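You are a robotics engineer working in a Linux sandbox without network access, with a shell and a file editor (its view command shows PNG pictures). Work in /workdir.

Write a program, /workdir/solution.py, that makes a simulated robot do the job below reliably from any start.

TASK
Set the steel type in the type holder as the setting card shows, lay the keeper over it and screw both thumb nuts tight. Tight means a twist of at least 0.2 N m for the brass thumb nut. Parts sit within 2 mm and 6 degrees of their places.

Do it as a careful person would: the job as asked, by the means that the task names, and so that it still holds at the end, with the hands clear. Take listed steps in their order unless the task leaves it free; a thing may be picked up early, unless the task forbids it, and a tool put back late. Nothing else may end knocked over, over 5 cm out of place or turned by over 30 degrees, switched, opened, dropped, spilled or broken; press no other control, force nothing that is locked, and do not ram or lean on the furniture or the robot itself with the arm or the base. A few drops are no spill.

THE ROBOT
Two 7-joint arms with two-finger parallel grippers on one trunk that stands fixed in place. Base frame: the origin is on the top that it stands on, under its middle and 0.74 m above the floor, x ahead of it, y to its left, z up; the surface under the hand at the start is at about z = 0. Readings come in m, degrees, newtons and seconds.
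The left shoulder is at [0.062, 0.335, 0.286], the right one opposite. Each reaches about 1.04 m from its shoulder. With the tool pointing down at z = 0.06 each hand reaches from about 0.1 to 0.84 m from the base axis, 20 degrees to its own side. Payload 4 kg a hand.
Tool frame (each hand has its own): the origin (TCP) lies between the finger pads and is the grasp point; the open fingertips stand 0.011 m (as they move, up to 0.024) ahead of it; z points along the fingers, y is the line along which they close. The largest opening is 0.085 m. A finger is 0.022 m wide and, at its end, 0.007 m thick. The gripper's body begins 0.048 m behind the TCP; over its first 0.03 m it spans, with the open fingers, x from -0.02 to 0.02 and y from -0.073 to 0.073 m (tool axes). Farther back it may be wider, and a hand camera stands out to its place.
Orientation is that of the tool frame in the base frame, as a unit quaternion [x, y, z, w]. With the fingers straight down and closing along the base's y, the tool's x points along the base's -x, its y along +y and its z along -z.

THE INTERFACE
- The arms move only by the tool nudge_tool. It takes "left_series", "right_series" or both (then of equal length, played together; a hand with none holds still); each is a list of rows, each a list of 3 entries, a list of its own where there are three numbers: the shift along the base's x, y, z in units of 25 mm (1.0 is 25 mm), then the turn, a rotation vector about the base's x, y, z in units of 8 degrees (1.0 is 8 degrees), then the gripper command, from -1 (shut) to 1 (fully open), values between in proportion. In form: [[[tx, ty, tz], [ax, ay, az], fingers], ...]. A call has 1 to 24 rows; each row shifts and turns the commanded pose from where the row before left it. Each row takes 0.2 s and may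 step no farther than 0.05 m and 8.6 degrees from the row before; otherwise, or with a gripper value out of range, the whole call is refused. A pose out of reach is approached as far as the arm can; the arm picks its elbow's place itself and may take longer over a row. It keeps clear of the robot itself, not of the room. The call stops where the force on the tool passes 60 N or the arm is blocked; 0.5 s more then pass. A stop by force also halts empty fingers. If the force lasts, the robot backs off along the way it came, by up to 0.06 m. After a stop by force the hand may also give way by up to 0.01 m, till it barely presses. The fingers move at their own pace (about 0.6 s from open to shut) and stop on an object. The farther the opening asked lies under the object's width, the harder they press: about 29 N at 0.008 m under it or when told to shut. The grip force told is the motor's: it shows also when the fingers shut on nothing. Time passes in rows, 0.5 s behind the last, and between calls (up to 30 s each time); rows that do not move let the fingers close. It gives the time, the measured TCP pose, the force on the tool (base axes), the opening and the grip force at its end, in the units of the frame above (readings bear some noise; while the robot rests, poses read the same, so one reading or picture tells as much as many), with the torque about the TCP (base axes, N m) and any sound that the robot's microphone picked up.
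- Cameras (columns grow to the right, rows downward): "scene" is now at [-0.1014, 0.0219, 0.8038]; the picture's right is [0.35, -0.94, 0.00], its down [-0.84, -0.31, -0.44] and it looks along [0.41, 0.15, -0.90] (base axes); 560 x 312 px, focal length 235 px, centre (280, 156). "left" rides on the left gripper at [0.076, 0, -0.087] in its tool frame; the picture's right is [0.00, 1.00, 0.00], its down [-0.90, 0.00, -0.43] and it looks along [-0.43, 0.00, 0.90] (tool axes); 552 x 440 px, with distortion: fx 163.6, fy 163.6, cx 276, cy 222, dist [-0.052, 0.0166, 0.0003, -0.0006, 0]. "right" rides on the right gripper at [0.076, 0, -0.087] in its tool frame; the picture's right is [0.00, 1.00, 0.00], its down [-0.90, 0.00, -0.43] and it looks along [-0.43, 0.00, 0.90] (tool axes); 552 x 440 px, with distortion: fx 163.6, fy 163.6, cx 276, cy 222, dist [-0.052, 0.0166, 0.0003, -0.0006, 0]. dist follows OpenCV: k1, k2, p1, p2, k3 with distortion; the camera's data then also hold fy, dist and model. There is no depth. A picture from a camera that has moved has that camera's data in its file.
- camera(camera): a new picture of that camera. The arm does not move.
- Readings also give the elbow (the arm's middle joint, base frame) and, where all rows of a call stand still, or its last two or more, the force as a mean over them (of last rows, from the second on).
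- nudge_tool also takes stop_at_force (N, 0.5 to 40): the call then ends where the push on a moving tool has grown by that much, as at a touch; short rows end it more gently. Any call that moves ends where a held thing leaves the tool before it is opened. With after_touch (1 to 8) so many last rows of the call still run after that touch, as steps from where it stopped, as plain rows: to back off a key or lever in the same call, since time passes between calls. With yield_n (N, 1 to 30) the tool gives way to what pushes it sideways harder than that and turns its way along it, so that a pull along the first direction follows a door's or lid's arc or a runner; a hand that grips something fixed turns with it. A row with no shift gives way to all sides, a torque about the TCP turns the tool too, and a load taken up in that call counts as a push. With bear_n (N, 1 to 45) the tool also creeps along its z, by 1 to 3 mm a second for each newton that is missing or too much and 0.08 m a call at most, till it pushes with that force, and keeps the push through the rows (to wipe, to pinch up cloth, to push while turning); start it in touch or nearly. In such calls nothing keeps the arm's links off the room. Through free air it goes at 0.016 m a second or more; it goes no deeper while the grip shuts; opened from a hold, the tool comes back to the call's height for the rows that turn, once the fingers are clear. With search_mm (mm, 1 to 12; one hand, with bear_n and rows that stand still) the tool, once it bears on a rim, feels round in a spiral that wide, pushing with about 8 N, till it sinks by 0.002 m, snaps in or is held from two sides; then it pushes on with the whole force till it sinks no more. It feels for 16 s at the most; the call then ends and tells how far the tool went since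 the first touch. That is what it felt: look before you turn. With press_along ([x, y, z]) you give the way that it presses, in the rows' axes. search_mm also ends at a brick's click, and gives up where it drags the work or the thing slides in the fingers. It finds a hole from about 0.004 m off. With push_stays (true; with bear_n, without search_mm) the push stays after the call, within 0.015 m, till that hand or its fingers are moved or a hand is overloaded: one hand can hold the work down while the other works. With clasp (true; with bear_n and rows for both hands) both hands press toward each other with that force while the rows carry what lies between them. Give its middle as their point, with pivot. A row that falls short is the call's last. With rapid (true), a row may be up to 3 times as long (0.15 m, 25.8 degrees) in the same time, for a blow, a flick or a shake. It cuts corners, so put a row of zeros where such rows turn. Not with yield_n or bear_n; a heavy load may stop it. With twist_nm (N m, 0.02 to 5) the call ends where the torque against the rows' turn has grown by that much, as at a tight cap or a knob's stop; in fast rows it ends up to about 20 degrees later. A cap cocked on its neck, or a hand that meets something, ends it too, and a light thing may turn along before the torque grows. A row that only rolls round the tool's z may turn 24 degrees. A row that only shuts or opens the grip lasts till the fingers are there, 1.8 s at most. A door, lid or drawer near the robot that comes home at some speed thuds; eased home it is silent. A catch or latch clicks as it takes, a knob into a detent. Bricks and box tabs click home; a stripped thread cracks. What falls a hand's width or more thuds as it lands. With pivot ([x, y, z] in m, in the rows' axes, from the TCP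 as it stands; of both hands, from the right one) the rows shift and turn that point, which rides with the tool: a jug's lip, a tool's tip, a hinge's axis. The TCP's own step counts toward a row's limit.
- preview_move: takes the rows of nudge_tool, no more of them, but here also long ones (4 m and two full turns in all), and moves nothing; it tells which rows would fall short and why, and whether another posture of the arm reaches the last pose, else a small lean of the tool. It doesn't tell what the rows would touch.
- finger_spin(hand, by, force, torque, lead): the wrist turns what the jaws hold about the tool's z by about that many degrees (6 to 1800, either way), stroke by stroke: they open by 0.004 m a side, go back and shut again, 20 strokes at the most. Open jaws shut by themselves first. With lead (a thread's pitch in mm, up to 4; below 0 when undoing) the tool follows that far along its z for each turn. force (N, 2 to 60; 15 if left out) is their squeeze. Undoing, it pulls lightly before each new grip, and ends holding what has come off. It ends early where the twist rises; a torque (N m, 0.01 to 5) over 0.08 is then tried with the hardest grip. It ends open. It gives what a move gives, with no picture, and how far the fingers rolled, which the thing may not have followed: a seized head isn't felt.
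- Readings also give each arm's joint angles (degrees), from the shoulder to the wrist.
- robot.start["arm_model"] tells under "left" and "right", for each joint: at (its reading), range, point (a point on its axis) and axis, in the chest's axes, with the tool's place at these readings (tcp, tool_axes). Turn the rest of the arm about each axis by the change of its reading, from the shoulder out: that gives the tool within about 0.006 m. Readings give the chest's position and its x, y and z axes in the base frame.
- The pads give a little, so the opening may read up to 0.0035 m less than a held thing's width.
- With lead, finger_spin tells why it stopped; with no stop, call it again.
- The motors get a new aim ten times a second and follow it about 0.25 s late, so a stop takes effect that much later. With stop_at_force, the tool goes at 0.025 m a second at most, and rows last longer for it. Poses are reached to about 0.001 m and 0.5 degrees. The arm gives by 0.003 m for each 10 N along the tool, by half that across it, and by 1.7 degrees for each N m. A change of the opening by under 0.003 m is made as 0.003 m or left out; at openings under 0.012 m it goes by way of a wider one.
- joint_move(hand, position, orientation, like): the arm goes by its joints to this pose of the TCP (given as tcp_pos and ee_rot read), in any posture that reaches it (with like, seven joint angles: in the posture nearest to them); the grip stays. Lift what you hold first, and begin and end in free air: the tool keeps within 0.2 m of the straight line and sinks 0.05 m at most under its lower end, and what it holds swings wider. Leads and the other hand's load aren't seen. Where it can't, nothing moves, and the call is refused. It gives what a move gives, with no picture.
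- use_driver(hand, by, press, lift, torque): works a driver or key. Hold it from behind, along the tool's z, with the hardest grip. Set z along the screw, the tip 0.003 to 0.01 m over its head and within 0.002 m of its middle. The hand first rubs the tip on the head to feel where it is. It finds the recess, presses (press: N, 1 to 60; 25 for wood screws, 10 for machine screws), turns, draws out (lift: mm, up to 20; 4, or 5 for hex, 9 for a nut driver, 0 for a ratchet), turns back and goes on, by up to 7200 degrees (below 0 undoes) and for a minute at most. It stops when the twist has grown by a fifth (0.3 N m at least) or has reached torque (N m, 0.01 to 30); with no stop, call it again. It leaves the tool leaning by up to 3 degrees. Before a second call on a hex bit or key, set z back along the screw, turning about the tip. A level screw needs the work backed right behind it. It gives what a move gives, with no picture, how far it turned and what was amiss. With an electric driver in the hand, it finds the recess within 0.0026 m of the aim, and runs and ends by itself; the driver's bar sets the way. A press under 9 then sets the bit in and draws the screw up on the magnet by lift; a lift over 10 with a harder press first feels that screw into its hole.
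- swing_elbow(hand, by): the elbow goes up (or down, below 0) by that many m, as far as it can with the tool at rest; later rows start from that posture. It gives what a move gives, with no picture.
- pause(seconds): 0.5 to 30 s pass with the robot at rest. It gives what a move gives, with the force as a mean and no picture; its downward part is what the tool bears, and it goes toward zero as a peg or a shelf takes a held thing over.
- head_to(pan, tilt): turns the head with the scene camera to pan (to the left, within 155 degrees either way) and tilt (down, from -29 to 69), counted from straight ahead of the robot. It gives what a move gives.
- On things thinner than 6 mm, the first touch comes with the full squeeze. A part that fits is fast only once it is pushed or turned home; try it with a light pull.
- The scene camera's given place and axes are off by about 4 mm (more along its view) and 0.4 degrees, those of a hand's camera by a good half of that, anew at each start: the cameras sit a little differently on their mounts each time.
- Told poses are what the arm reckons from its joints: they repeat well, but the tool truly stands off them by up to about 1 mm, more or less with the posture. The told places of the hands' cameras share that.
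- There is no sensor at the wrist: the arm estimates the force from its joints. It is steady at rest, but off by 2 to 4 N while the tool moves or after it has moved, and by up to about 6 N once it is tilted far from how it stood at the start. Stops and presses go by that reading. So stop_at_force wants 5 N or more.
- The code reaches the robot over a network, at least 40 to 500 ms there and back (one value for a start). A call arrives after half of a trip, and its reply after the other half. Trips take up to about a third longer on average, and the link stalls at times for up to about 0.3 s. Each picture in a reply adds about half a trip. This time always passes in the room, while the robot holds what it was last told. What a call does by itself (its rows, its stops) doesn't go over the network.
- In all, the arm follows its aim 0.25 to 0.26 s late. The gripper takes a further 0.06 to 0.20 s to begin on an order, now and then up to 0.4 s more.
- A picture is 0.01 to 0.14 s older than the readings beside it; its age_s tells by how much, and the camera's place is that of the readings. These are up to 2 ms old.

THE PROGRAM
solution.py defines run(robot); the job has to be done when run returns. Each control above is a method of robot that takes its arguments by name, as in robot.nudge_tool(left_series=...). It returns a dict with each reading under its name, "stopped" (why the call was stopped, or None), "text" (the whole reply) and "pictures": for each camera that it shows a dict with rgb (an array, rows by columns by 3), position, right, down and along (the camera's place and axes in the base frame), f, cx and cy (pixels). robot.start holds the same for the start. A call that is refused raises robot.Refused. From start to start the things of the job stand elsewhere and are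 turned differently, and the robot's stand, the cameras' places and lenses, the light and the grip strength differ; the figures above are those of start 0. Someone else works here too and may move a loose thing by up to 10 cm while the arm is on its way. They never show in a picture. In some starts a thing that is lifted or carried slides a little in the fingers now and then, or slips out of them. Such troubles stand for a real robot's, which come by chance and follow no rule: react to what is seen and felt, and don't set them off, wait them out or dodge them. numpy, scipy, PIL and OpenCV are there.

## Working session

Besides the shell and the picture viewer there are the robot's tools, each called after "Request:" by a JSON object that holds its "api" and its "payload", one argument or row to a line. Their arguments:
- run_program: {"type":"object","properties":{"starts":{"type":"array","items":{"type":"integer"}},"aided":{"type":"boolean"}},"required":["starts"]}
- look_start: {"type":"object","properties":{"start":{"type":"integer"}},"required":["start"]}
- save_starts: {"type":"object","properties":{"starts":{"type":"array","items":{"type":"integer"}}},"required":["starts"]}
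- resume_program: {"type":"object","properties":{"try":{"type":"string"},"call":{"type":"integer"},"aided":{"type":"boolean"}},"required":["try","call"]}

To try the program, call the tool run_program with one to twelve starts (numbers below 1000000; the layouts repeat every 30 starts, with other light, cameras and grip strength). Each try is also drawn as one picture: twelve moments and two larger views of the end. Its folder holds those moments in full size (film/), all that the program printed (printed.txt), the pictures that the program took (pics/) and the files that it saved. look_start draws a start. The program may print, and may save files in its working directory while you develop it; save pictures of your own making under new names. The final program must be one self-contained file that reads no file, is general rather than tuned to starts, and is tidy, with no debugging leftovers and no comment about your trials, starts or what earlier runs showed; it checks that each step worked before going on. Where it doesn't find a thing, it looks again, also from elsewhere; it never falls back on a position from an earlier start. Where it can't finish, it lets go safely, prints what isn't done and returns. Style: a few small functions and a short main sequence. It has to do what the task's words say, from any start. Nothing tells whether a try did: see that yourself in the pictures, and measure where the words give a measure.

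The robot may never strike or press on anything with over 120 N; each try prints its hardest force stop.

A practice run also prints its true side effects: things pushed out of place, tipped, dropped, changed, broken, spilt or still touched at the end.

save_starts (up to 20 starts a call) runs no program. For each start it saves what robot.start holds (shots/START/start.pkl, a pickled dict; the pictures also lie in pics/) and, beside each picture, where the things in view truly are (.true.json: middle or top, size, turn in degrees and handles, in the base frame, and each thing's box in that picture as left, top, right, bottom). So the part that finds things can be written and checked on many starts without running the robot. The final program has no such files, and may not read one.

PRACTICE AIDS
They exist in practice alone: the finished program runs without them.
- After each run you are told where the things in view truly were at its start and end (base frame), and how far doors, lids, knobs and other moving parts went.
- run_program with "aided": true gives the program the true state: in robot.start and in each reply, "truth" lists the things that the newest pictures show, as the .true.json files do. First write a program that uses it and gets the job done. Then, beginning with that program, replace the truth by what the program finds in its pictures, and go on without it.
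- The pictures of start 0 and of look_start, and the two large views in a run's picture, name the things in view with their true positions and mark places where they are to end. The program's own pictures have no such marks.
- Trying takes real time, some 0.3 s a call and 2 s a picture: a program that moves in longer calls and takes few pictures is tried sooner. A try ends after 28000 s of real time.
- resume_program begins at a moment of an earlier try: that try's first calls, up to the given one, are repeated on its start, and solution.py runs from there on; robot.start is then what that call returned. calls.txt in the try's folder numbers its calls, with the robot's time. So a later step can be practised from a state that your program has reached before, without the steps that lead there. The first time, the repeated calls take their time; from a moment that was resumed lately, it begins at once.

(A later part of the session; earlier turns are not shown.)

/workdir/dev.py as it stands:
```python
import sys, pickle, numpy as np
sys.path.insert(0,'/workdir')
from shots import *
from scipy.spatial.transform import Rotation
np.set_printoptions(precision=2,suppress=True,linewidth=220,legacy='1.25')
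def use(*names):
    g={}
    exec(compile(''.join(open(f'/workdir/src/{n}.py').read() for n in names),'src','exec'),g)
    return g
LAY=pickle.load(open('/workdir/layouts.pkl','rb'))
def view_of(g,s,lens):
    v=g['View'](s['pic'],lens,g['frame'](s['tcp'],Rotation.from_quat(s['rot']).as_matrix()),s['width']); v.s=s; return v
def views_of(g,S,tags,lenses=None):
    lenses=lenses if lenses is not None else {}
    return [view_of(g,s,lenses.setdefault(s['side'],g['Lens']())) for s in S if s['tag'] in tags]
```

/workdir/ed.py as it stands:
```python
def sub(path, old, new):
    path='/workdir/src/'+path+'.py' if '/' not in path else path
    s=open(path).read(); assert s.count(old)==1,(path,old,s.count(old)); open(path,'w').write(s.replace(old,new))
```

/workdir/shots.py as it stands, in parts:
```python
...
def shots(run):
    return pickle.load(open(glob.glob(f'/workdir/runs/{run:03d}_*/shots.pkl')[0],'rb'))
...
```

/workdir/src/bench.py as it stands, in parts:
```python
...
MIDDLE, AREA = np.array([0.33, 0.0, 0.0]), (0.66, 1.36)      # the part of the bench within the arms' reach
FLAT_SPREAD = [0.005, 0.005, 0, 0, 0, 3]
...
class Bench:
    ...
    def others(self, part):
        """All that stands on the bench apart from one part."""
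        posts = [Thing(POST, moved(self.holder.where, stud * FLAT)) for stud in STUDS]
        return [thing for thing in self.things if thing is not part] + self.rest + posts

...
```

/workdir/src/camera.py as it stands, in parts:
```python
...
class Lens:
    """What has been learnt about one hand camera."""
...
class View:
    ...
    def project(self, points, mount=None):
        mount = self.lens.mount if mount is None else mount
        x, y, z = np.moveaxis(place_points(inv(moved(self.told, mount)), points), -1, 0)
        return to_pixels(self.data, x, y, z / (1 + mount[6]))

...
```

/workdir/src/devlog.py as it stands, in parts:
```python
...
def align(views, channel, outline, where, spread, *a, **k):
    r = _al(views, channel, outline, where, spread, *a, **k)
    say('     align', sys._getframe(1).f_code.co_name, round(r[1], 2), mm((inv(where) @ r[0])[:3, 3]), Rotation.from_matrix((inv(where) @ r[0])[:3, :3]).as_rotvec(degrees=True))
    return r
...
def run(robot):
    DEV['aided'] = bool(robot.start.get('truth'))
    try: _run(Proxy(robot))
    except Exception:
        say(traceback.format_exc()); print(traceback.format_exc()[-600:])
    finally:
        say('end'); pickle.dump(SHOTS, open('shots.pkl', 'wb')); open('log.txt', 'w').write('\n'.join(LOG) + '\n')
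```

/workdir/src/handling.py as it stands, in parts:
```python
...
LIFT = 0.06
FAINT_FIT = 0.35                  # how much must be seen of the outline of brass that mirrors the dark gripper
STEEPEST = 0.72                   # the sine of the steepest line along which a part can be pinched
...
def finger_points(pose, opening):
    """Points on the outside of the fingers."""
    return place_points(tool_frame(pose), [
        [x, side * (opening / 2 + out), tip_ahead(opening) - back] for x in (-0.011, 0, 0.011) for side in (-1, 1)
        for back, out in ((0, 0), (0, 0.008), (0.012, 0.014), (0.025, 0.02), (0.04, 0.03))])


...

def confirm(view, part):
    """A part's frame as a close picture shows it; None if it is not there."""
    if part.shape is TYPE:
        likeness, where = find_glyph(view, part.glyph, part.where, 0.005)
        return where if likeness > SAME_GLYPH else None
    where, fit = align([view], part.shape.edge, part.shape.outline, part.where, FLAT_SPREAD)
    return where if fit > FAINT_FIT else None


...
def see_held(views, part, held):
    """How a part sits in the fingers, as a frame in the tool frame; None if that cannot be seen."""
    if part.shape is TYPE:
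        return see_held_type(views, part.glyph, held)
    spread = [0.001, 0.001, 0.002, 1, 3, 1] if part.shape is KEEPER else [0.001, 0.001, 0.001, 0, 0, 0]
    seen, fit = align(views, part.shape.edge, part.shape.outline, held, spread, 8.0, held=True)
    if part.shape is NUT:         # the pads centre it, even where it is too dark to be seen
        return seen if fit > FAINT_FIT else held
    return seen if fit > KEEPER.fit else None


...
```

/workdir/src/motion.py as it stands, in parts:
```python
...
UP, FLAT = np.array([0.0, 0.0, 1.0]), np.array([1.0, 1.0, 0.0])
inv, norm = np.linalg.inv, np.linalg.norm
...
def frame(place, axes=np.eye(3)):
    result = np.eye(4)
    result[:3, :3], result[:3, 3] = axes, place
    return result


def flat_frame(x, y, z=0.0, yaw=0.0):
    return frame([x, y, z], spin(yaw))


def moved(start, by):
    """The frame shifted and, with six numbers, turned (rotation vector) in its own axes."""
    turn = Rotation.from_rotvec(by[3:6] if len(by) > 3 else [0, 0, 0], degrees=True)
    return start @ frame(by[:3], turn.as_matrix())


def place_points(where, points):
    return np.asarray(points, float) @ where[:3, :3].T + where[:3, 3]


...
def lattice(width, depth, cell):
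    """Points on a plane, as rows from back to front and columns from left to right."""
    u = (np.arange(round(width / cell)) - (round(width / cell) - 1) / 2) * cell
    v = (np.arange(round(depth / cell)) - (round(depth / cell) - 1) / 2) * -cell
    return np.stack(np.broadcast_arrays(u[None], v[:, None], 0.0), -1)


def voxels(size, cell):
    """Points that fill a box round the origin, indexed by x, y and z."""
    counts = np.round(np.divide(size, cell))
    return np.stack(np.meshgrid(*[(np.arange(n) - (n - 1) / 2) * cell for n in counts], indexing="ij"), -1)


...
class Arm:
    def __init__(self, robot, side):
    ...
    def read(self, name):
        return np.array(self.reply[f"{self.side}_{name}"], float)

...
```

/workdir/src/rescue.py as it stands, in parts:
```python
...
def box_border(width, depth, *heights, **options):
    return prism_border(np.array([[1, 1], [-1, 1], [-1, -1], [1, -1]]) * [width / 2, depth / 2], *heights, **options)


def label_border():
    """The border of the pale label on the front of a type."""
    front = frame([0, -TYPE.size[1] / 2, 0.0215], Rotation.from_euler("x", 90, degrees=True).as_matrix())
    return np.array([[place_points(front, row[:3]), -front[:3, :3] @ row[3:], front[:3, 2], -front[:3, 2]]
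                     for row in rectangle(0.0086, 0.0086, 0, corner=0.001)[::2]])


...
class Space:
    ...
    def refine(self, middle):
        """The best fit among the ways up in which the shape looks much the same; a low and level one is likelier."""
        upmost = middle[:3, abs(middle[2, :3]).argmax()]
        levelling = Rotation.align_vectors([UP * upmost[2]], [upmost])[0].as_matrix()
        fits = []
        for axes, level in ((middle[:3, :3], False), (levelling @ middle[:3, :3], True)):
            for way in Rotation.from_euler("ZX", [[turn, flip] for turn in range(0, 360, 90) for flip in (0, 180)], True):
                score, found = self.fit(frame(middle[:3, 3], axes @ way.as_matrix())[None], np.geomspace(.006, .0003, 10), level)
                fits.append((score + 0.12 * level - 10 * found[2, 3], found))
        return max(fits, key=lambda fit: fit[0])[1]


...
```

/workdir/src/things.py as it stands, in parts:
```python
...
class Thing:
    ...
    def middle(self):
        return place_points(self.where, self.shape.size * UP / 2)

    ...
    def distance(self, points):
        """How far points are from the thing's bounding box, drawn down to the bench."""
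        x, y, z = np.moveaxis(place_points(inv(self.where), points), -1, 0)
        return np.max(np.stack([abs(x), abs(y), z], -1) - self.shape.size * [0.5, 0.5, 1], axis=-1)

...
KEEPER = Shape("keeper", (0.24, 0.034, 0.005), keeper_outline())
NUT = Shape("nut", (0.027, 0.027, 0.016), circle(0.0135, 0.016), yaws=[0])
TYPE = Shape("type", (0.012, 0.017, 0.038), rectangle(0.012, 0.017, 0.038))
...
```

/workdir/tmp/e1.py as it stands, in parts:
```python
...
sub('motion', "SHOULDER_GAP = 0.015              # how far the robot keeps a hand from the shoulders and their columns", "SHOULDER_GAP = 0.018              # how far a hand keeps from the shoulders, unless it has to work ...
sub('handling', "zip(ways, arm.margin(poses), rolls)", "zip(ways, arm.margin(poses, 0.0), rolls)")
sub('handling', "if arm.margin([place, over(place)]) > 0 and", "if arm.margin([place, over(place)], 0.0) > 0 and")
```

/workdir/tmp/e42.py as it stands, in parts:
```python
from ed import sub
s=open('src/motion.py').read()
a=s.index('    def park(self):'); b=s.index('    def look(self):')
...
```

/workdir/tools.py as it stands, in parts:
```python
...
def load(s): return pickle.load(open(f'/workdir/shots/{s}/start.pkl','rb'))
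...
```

View /workdir/tmp/v.png

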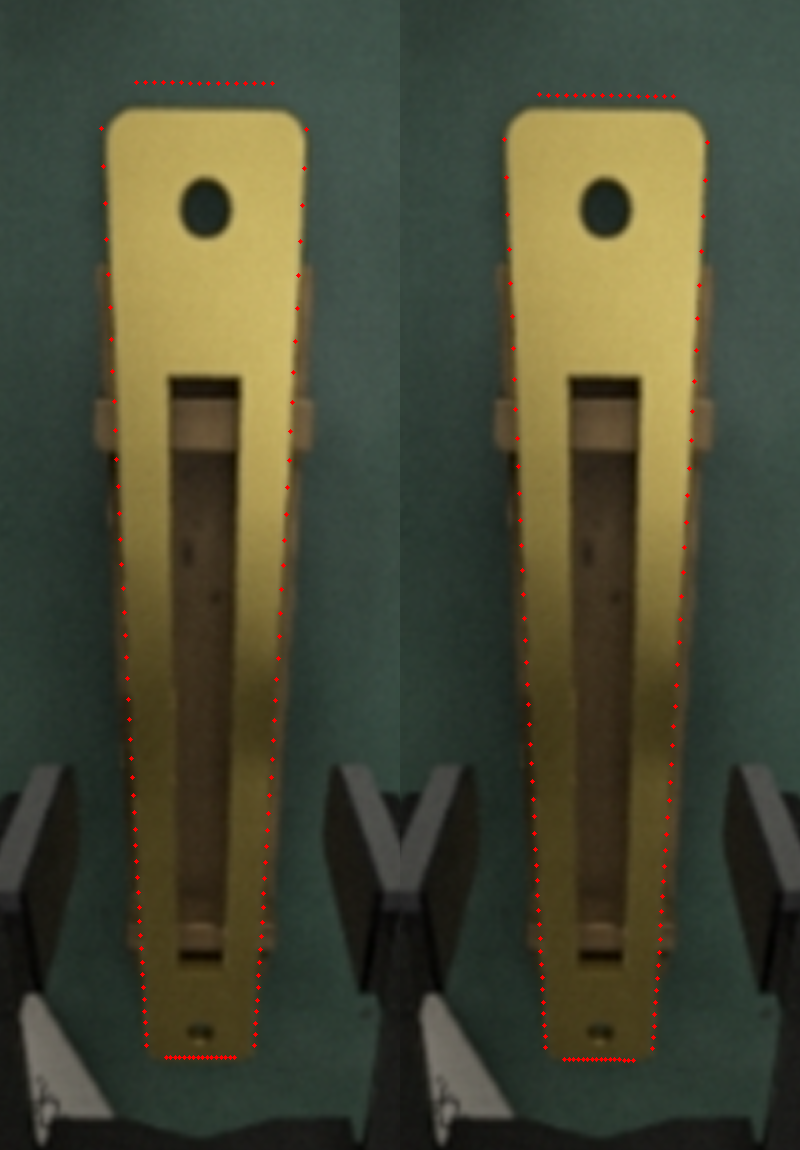

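```bash
cd /workdir && cat > tmp/e50.py <<'E'
from ed import sub
sub('handling','''def confirm(view, part):''','''def trace(views, shape, where, spread, held=False):
    """Lay a shape's outline on close pictures, seeking its edges nearby and farther off; the better fit counts."""
    return max((align(views, shape.edge, shape.outline, where, spread, reach, held) for reach in (6.0, 14.0)),
               key=lambda found: round(found[1], 1))


def confirm(view, part):''')
sub('handling','''    where, fit = align([view], part.shape.edge, part.shape.outline, part.where, FLAT_SPREAD)
    return where if fit > FAINT_FIT else None
''','''    where, fit = trace([view], part.shape, part.where, FLAT_SPREAD)
    return where if fit > (FAINT_FIT if part.shape is NUT else KEEPER.fit) else None
''')
sub('handling','''    spread = [0.001, 0.001, 0.002, 1, 3, 1] if part.shape is KEEPER else [0.001, 0.001, 0.001, 0, 0, 0]
    seen, fit = align(views, part.shape.edge, part.shape.outline, held, spread, 8.0, held=True)
''','''    spread = [0.002, 0.001, 0.002, 1, 3, 1] if part.shape is KEEPER else [0.001, 0.001, 0.001, 0, 0, 0]
    seen, fit = trace(views, part.shape, held, spread, held=True)
''')
sub('handling','''# how much must be seen of the outline of brass that mirrors the dark gripper''','''# how much must be seen of the outline of a nut that mirrors the dark gripper''')
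E
./py tmp/e50.py; grep -h "align see_held\|align confirm" runs/03[3-7]*/log.txt | awk '{print $4,$5}' | sort | uniq -c | sort -k2,2 -k3,3n | awk '{printf "%s:%s(%s) ", $2,$3,$1}'; echo; cat tmp/c1.py | head -40
```

```text
confirm:0.0(3) confirm:0.09(1) confirm:0.28(1) confirm:0.4(2) confirm:0.53(1) confirm:0.66(1) confirm:0.68(1) confirm:0.7(1) confirm:0.71(1) confirm:0.73(1) confirm:0.74(3) confirm:0.75(1) confirm:0.76(1) confirm:0.79(1) confirm:0.84(1) confirm:0.85(2) confirm:0.86(1) confirm:0.89(4) confirm:0.9(1) confirm:0.93(1) confirm:0.94(3) confirm:0.95(1) confirm:0.99(2) confirm:1.0(58) see_held:0.0(4) see_held:0.25(1) see_held:0.29(1) see_held:0.36(1) see_held:0.4(2) see_held:0.42(2) see_held:0.43(1) see_held:0.47(1) see_held:0.5(5) see_held:0.54(1) see_held:0.56(1) see_held:0.57(5) see_held:0.64(1) see_held:0.69(2) see_held:0.71(5) see_held:0.77(1) see_held:0.79(3) see_held:0.84(1) see_held:0.86(2) see_held:0.89(1) see_held:0.92(3) see_held:0.93(3) see_held:0.94(1) see_held:0.96(2) see_held:0.97(2) see_held:0.98(2) see_held:0.99(6) see_held:1.0(34) 
from off import *
half=int(sys.argv[1]); kind=sys.argv[2]; N=int(sys.argv[3]); rng=np.random.default_rng(half+40)
def scene(n,nset):
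    b,line=mk2(n)
    for i in rng.permutation(10)[:nset]: line[i].where=pocket(b,i)
    if kind=='nut': b.keeper.where=moved(b.holder.where,KEEPER_SEATED*UP)
    return b
def surface(sh): return np.array([p*[1,1,h] for p in sh.outline[:,:3] for h in np.linspace(0,1,8)])
def place_random(b,part):
    sh=part.shape; others=b.others(part); P=surface(sh)
    while True:
        base=[b.holder,b.holder,b.blocks[0],b.blocks[1],b.rest[0]][rng.integers(5)]
        xy=place_points(base.where,rng.uniform(-1,1,3)*(base.shape.size/2+.04)*FLAT); yaw=rng.uniform(0,360)
        if rng.random()<.4: yaw=heading(base.where)+90*rng.integers(4)
        spot=flat_frame(*xy[:2],0,yaw)
        if sh is TYPE: w=on_its_side(sh,spot)[rng.integers(4)]
        elif sh is NUT: w=[spot,moved(spot,[0,0,.016,180,0,0]),moved(spot,[0,0,.016,180,0,0])][rng.integers(3)]
        else: w=spot
        T=Thing(sh,w); top=[o for o in others if o.shape in (HOLDER,BLOCK,REST_PLATE) and o.bears(T)]
        if top: w=frame(top[0].corners()[0,2]*UP)@w
        gap=lambda w:min(o.distance(place_points(w,P)).min() for o in others if o not in top)
        if gap(w)<0: continue
        if not top and rng.random()<.5:
            d=unit((base.middle-T.middle)*FLAT)
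            for _ in range(60):
                if gap(frame(d*.001)@w)<0: break
                w=frame(d*.001)@w
        if (norm(Thing(sh,w).middle[:2]-COLUMNS[:,:2],axis=1)-COLUMNS[:,2]).min()<.02: continue
        part.where=w; return bool(top),gap(w)
ONLY=[int(x) for x in sys.argv[4].split(",")] if len(sys.argv)>4 else None
for k in range(N):
    n=int(rng.integers(30)); b=scene(n,int(rng.integers(0,10)) if kind=='type' else 10)
    if kind=='type':
        i=[i for i in range(10) if not is_set(b,i)][0]; part=b.line[i]; goals=[pocket(b,i)]
    elif kind=='nut': part=b.nuts[0]; goals=seats_on_holder(b,STUDS[rng.integers(2)],20)
    else: part=b.keeper; goals=seats_on_holder(b,KEEPER_SEATED*UP,180)
    top,gap=place_random(b,part)
    if ONLY and k not in ONLY: continue
    t0=time.time(); out=[]; first=part.where.copy(); mid=part.middle
    for hop in range(5):
```

```bash
cd /workdir && cat > tmp/k3.py <<'E'
from off import *
import glob
rng=np.random.default_rng(0); res={'keeper':[], 'nut':[]}
for f in sorted(glob.glob('runs/03[3-7]*/shots.pkl')):
    S=pickle.load(open(f,'rb')); lens=Lens()
    for i,s in enumerate(S):
        if not s['tag'].startswith('grasp'): continue
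        for t in s['truth']:
            sh=KEEPER if t['name']=='type keeper' else NUT if 'thumb nut' in t['name'] else None
            if sh is None or norm(np.array(t['centre'])[:2]-s['tcp'][:2])>.008 or t.get('tilt',0)>3: continue
            if sh is KEEPER and s['width']<.04: continue
            lens.mount=s['mount']; lens.mat=s['mat']; v=view_of(g,s,lens)
            w0=flat_frame(*(np.array(t['centre'])-sh.size*UP/2),t['yaw'])
            ref,f0=trace([v],sh,w0,FLAT_SPREAD)
            for k in range(6):
                d=rng.normal(size=2); d=d/norm(d)*rng.uniform(0,.007)
                w=frame([*d,0])@moved(ref,[0,0,0,0,0,rng.normal()*.7])
                r=confirm(v,Thing(sh,w))
                res[sh.name].append((norm(d)*1000,-1 if r is None else norm((r-ref)[:3,3])*1000,f0,f,i))
for k,R in res.items():
    a=np.array([r[:3] for r in R]); print(k,len(a),'none',(a[:,1]<0).sum(),'bad',(a[:,1]>.7).sum())
    for r in R:
        if r[1]<0 or r[1]>.7: print('  ',np.round(r[:3],2),r[3:])
E
./py tmp/k3.py
```

```text
keeper 162 none 0 bad 1
   [5.99 2.93 0.73] ('runs/037_start1/shots.pkl', 31)
nut 348 none 0 bad 0
```

```bash
cd /workdir && cp -r src src_v5 && awk 'length>120 {print FILENAME":"FNR": "$0}' src/{motion,camera,things,glyphs,bench,handling,rescue,job}.py
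```

```text
src/things.py:9:     def __init__(self, name, size, outline, colour="golden", edge="yellow", yaws=range(-180, 0, 3), least=0.55, fit=0.52):
src/things.py:53:     return frame(thing.middle, Rotation.align_vectors([onto], [direction])[0].as_matrix()) @ frame(-thing.middle) @ thing.where
src/glyphs.py:43:     head = cv2.filter2D(np.pad(np.ones_like(glyph), [(1, 1), (5, 5)]), -1, soft / soft.sum(), borderType=cv2.BORDER_CONSTANT)
src/bench.py:47:         tops = [place_points(other.where, voxels(other.shape.size, 0.005).reshape(-1, 3)) for other in self.others(part)]
src/handling.py:12:     TYPE: [(turn, 0.008, 0.012, 0.009, 18) if turn % 180 else (turn, 0.018, 0.017, 0.015, 0) for turn in range(0, 360, 90)],
src/handling.py:69:         if under_pads.any() and np.ptp(y[under_pads]) > np.ptp(y) - 0.0005 and finger_points(pose, width)[:, 2].min() > 0:
src/handling.py:92:     others = [other for other in bench.others(bench.in_work) if other is not part and other.distance(part.middle) < reach]
src/handling.py:232:     places = sorted(lattice(0.48, 1.2, 0.04).reshape(-1, 3) + MIDDLE, key=lambda place: norm(place - bench.holder.place))
src/rescue.py:44:                 np.r_[box_border(0.012, 0.017, 0, 0.028), box_border(0.012, 0.0126, 0.028, 0.038, [1]), label_border()]),
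src/rescue.py:107:         inside = frames[:, None, :3, 3] + (self.solid.filling - self.size * UP / 2) @ frames[:, :3, :3].transpose(0, 2, 1)
src/rescue.py:118:             dim, bright = (view.project(point[which, row] + side * (0.001 + blur) * way[which, row]) for side in (-1, 1))
src/rescue.py:125:         """Improve guesses of the shape's middle frame by ever smaller random changes; returns the best with its score."""
src/rescue.py:152:             for way in Rotation.from_euler("ZX", [[turn, flip] for turn in range(0, 360, 90) for flip in (0, 180)], True):
src/rescue.py:153:                 score, found = self.fit(frame(middle[:3, 3], axes @ way.as_matrix())[None], np.geomspace(.006, .0003, 10), level)
```

```bash
cd /workdir && cat > tmp/e51.py <<'E'
from ed import sub
sub('things','''    def __init__(self, name, size, outline, colour="golden", edge="yellow", yaws=range(-180, 0, 3), least=0.55, fit=0.52):
''','''    def __init__(self, name, size, outline, colour="golden", edge="yellow", yaws=range(-180, 0, 3),
                 least=0.55, fit=0.52):
''')
sub('things','''    return frame(thing.middle, Rotation.align_vectors([onto], [direction])[0].as_matrix()) @ frame(-thing.middle) @ thing.where
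''','''    turn = Rotation.align_vectors([onto], [direction])[0].as_matrix()
    return frame(thing.middle, turn) @ frame(-thing.middle) @ thing.where
''')
sub('glyphs','''    head = cv2.filter2D(np.pad(np.ones_like(glyph), [(1, 1), (5, 5)]), -1, soft / soft.sum(), borderType=cv2.BORDER_CONSTANT)
''','''    head = np.pad(np.ones_like(glyph), [(1, 1), (5, 5)])
    head = cv2.filter2D(head, -1, soft / soft.sum(), borderType=cv2.BORDER_CONSTANT)
''')
sub('bench','''        tops = [place_points(other.where, voxels(other.shape.size, 0.005).reshape(-1, 3)) for other in self.others(part)]
''','''        tops = [place_points(other.where, voxels(other.shape.size, 0.005).reshape(-1, 3))
                for other in self.others(part)]
''')
sub('handling','''    TYPE: [(turn, 0.008, 0.012, 0.009, 18) if turn % 180 else (turn, 0.018, 0.017, 0.015, 0) for turn in range(0, 360, 90)],
''','''    TYPE: [(turn, 0.008, 0.012, 0.009, 18) if turn % 180 else (turn, 0.018, 0.017, 0.015, 0)
           for turn in range(0, 360, 90)],
''')
sub('handling','''        if under_pads.any() and np.ptp(y[under_pads]) > np.ptp(y) - 0.0005 and finger_points(pose, width)[:, 2].min() > 0:
''','''        pinched = under_pads.any() and np.ptp(y[under_pads]) > np.ptp(y) - 0.0005
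        if pinched and finger_points(pose, width)[:, 2].min() > 0:
''')
sub('handling','''    others = [other for other in bench.others(bench.in_work) if other is not part and other.distance(part.middle) < reach]
''','''    others = [other for other in bench.others(bench.in_work)
              if other is not part and other.distance(part.middle) < reach]
''')
sub('handling','''    places = sorted(lattice(0.48, 1.2, 0.04).reshape(-1, 3) + MIDDLE, key=lambda place: norm(place - bench.holder.place))
    spots = [flat_frame(*place, yaw) for place in places for yaw in range(0, 360, 45)]
''','''    places = lattice(0.48, 1.2, 0.04).reshape(-1, 3) + MIDDLE
    places = places[np.argsort(norm(places - bench.holder.place, axis=1))]
    spots = [flat_frame(*place, yaw) for place in places for yaw in range(0, 360, 45)]
''')
sub('rescue','''                np.r_[box_border(0.012, 0.017, 0, 0.028), box_border(0.012, 0.0126, 0.028, 0.038, [1]), label_border()]),
''','''                np.r_[box_border(0.012, 0.017, 0, 0.028), box_border(0.012, 0.0126, 0.028, 0.038, [1]),
                      label_border()]),
''')
sub('rescue','''        inside = frames[:, None, :3, 3] + (self.solid.filling - self.size * UP / 2) @ frames[:, :3, :3].transpose(0, 2, 1)
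''','''        own = self.solid.filling - self.size * UP / 2
        inside = frames[:, None, :3, 3] + own @ frames[:, :3, :3].transpose(0, 2, 1)
''')
sub('rescue','''            dim, bright = (view.project(point[which, row] + side * (0.001 + blur) * way[which, row]) for side in (-1, 1))
''','''            across = (0.001 + blur) * way[which, row]
            dim, bright = view.project(point[which, row] - across), view.project(point[which, row] + across)
''')
sub('rescue','''"""Improve guesses of the shape's middle frame by ever smaller random changes; returns the best with its score."""''',
'''"""Improve guesses of the middle frame by ever smaller random changes; returns the best score and frame."""''')
sub('rescue','''        fits = []
        for axes, level in ((middle[:3, :3], False), (levelling @ middle[:3, :3], True)):
            for way in Rotation.from_euler("ZX", [[turn, flip] for turn in range(0, 360, 90) for flip in (0, 180)], True):
                score, found = self.fit(frame(middle[:3, 3], axes @ way.as_matrix())[None], np.geomspace(.006, .0003, 10), level)
''','''        ways = Rotation.from_euler("ZX", [[turn, flip] for turn in range(0, 360, 90) for flip in (0, 180)], True)
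        fits = []
        for axes, level in ((middle[:3, :3], False), (levelling @ middle[:3, :3], True)):
            for way in ways.as_matrix():
                score, found = self.fit(frame(middle[:3, 3], axes @ way)[None], np.geomspace(.006, .0003, 10), level)
''')
s=open('src/motion.py').read()
open('src/motion.py','w').write('''"""Set steel type in its holder as the setting card shows, lay the keeper and screw both thumb nuts tight.

The hand cameras find the things, read the card and measure each part in the fingers before it is
lowered. Every step is checked; a part that was moved or has fallen is looked for and taken again.
The main sequence is run(), at the end.
"""
'''+s)
E
./py tmp/e51.py && awk 'length>120 {print FILENAME":"FNR": "$0}' src/{motion,camera,things,glyphs,bench,handling,rescue,job}.py; ./build.sh devlog.py
```

```text
1828 solution.py
```

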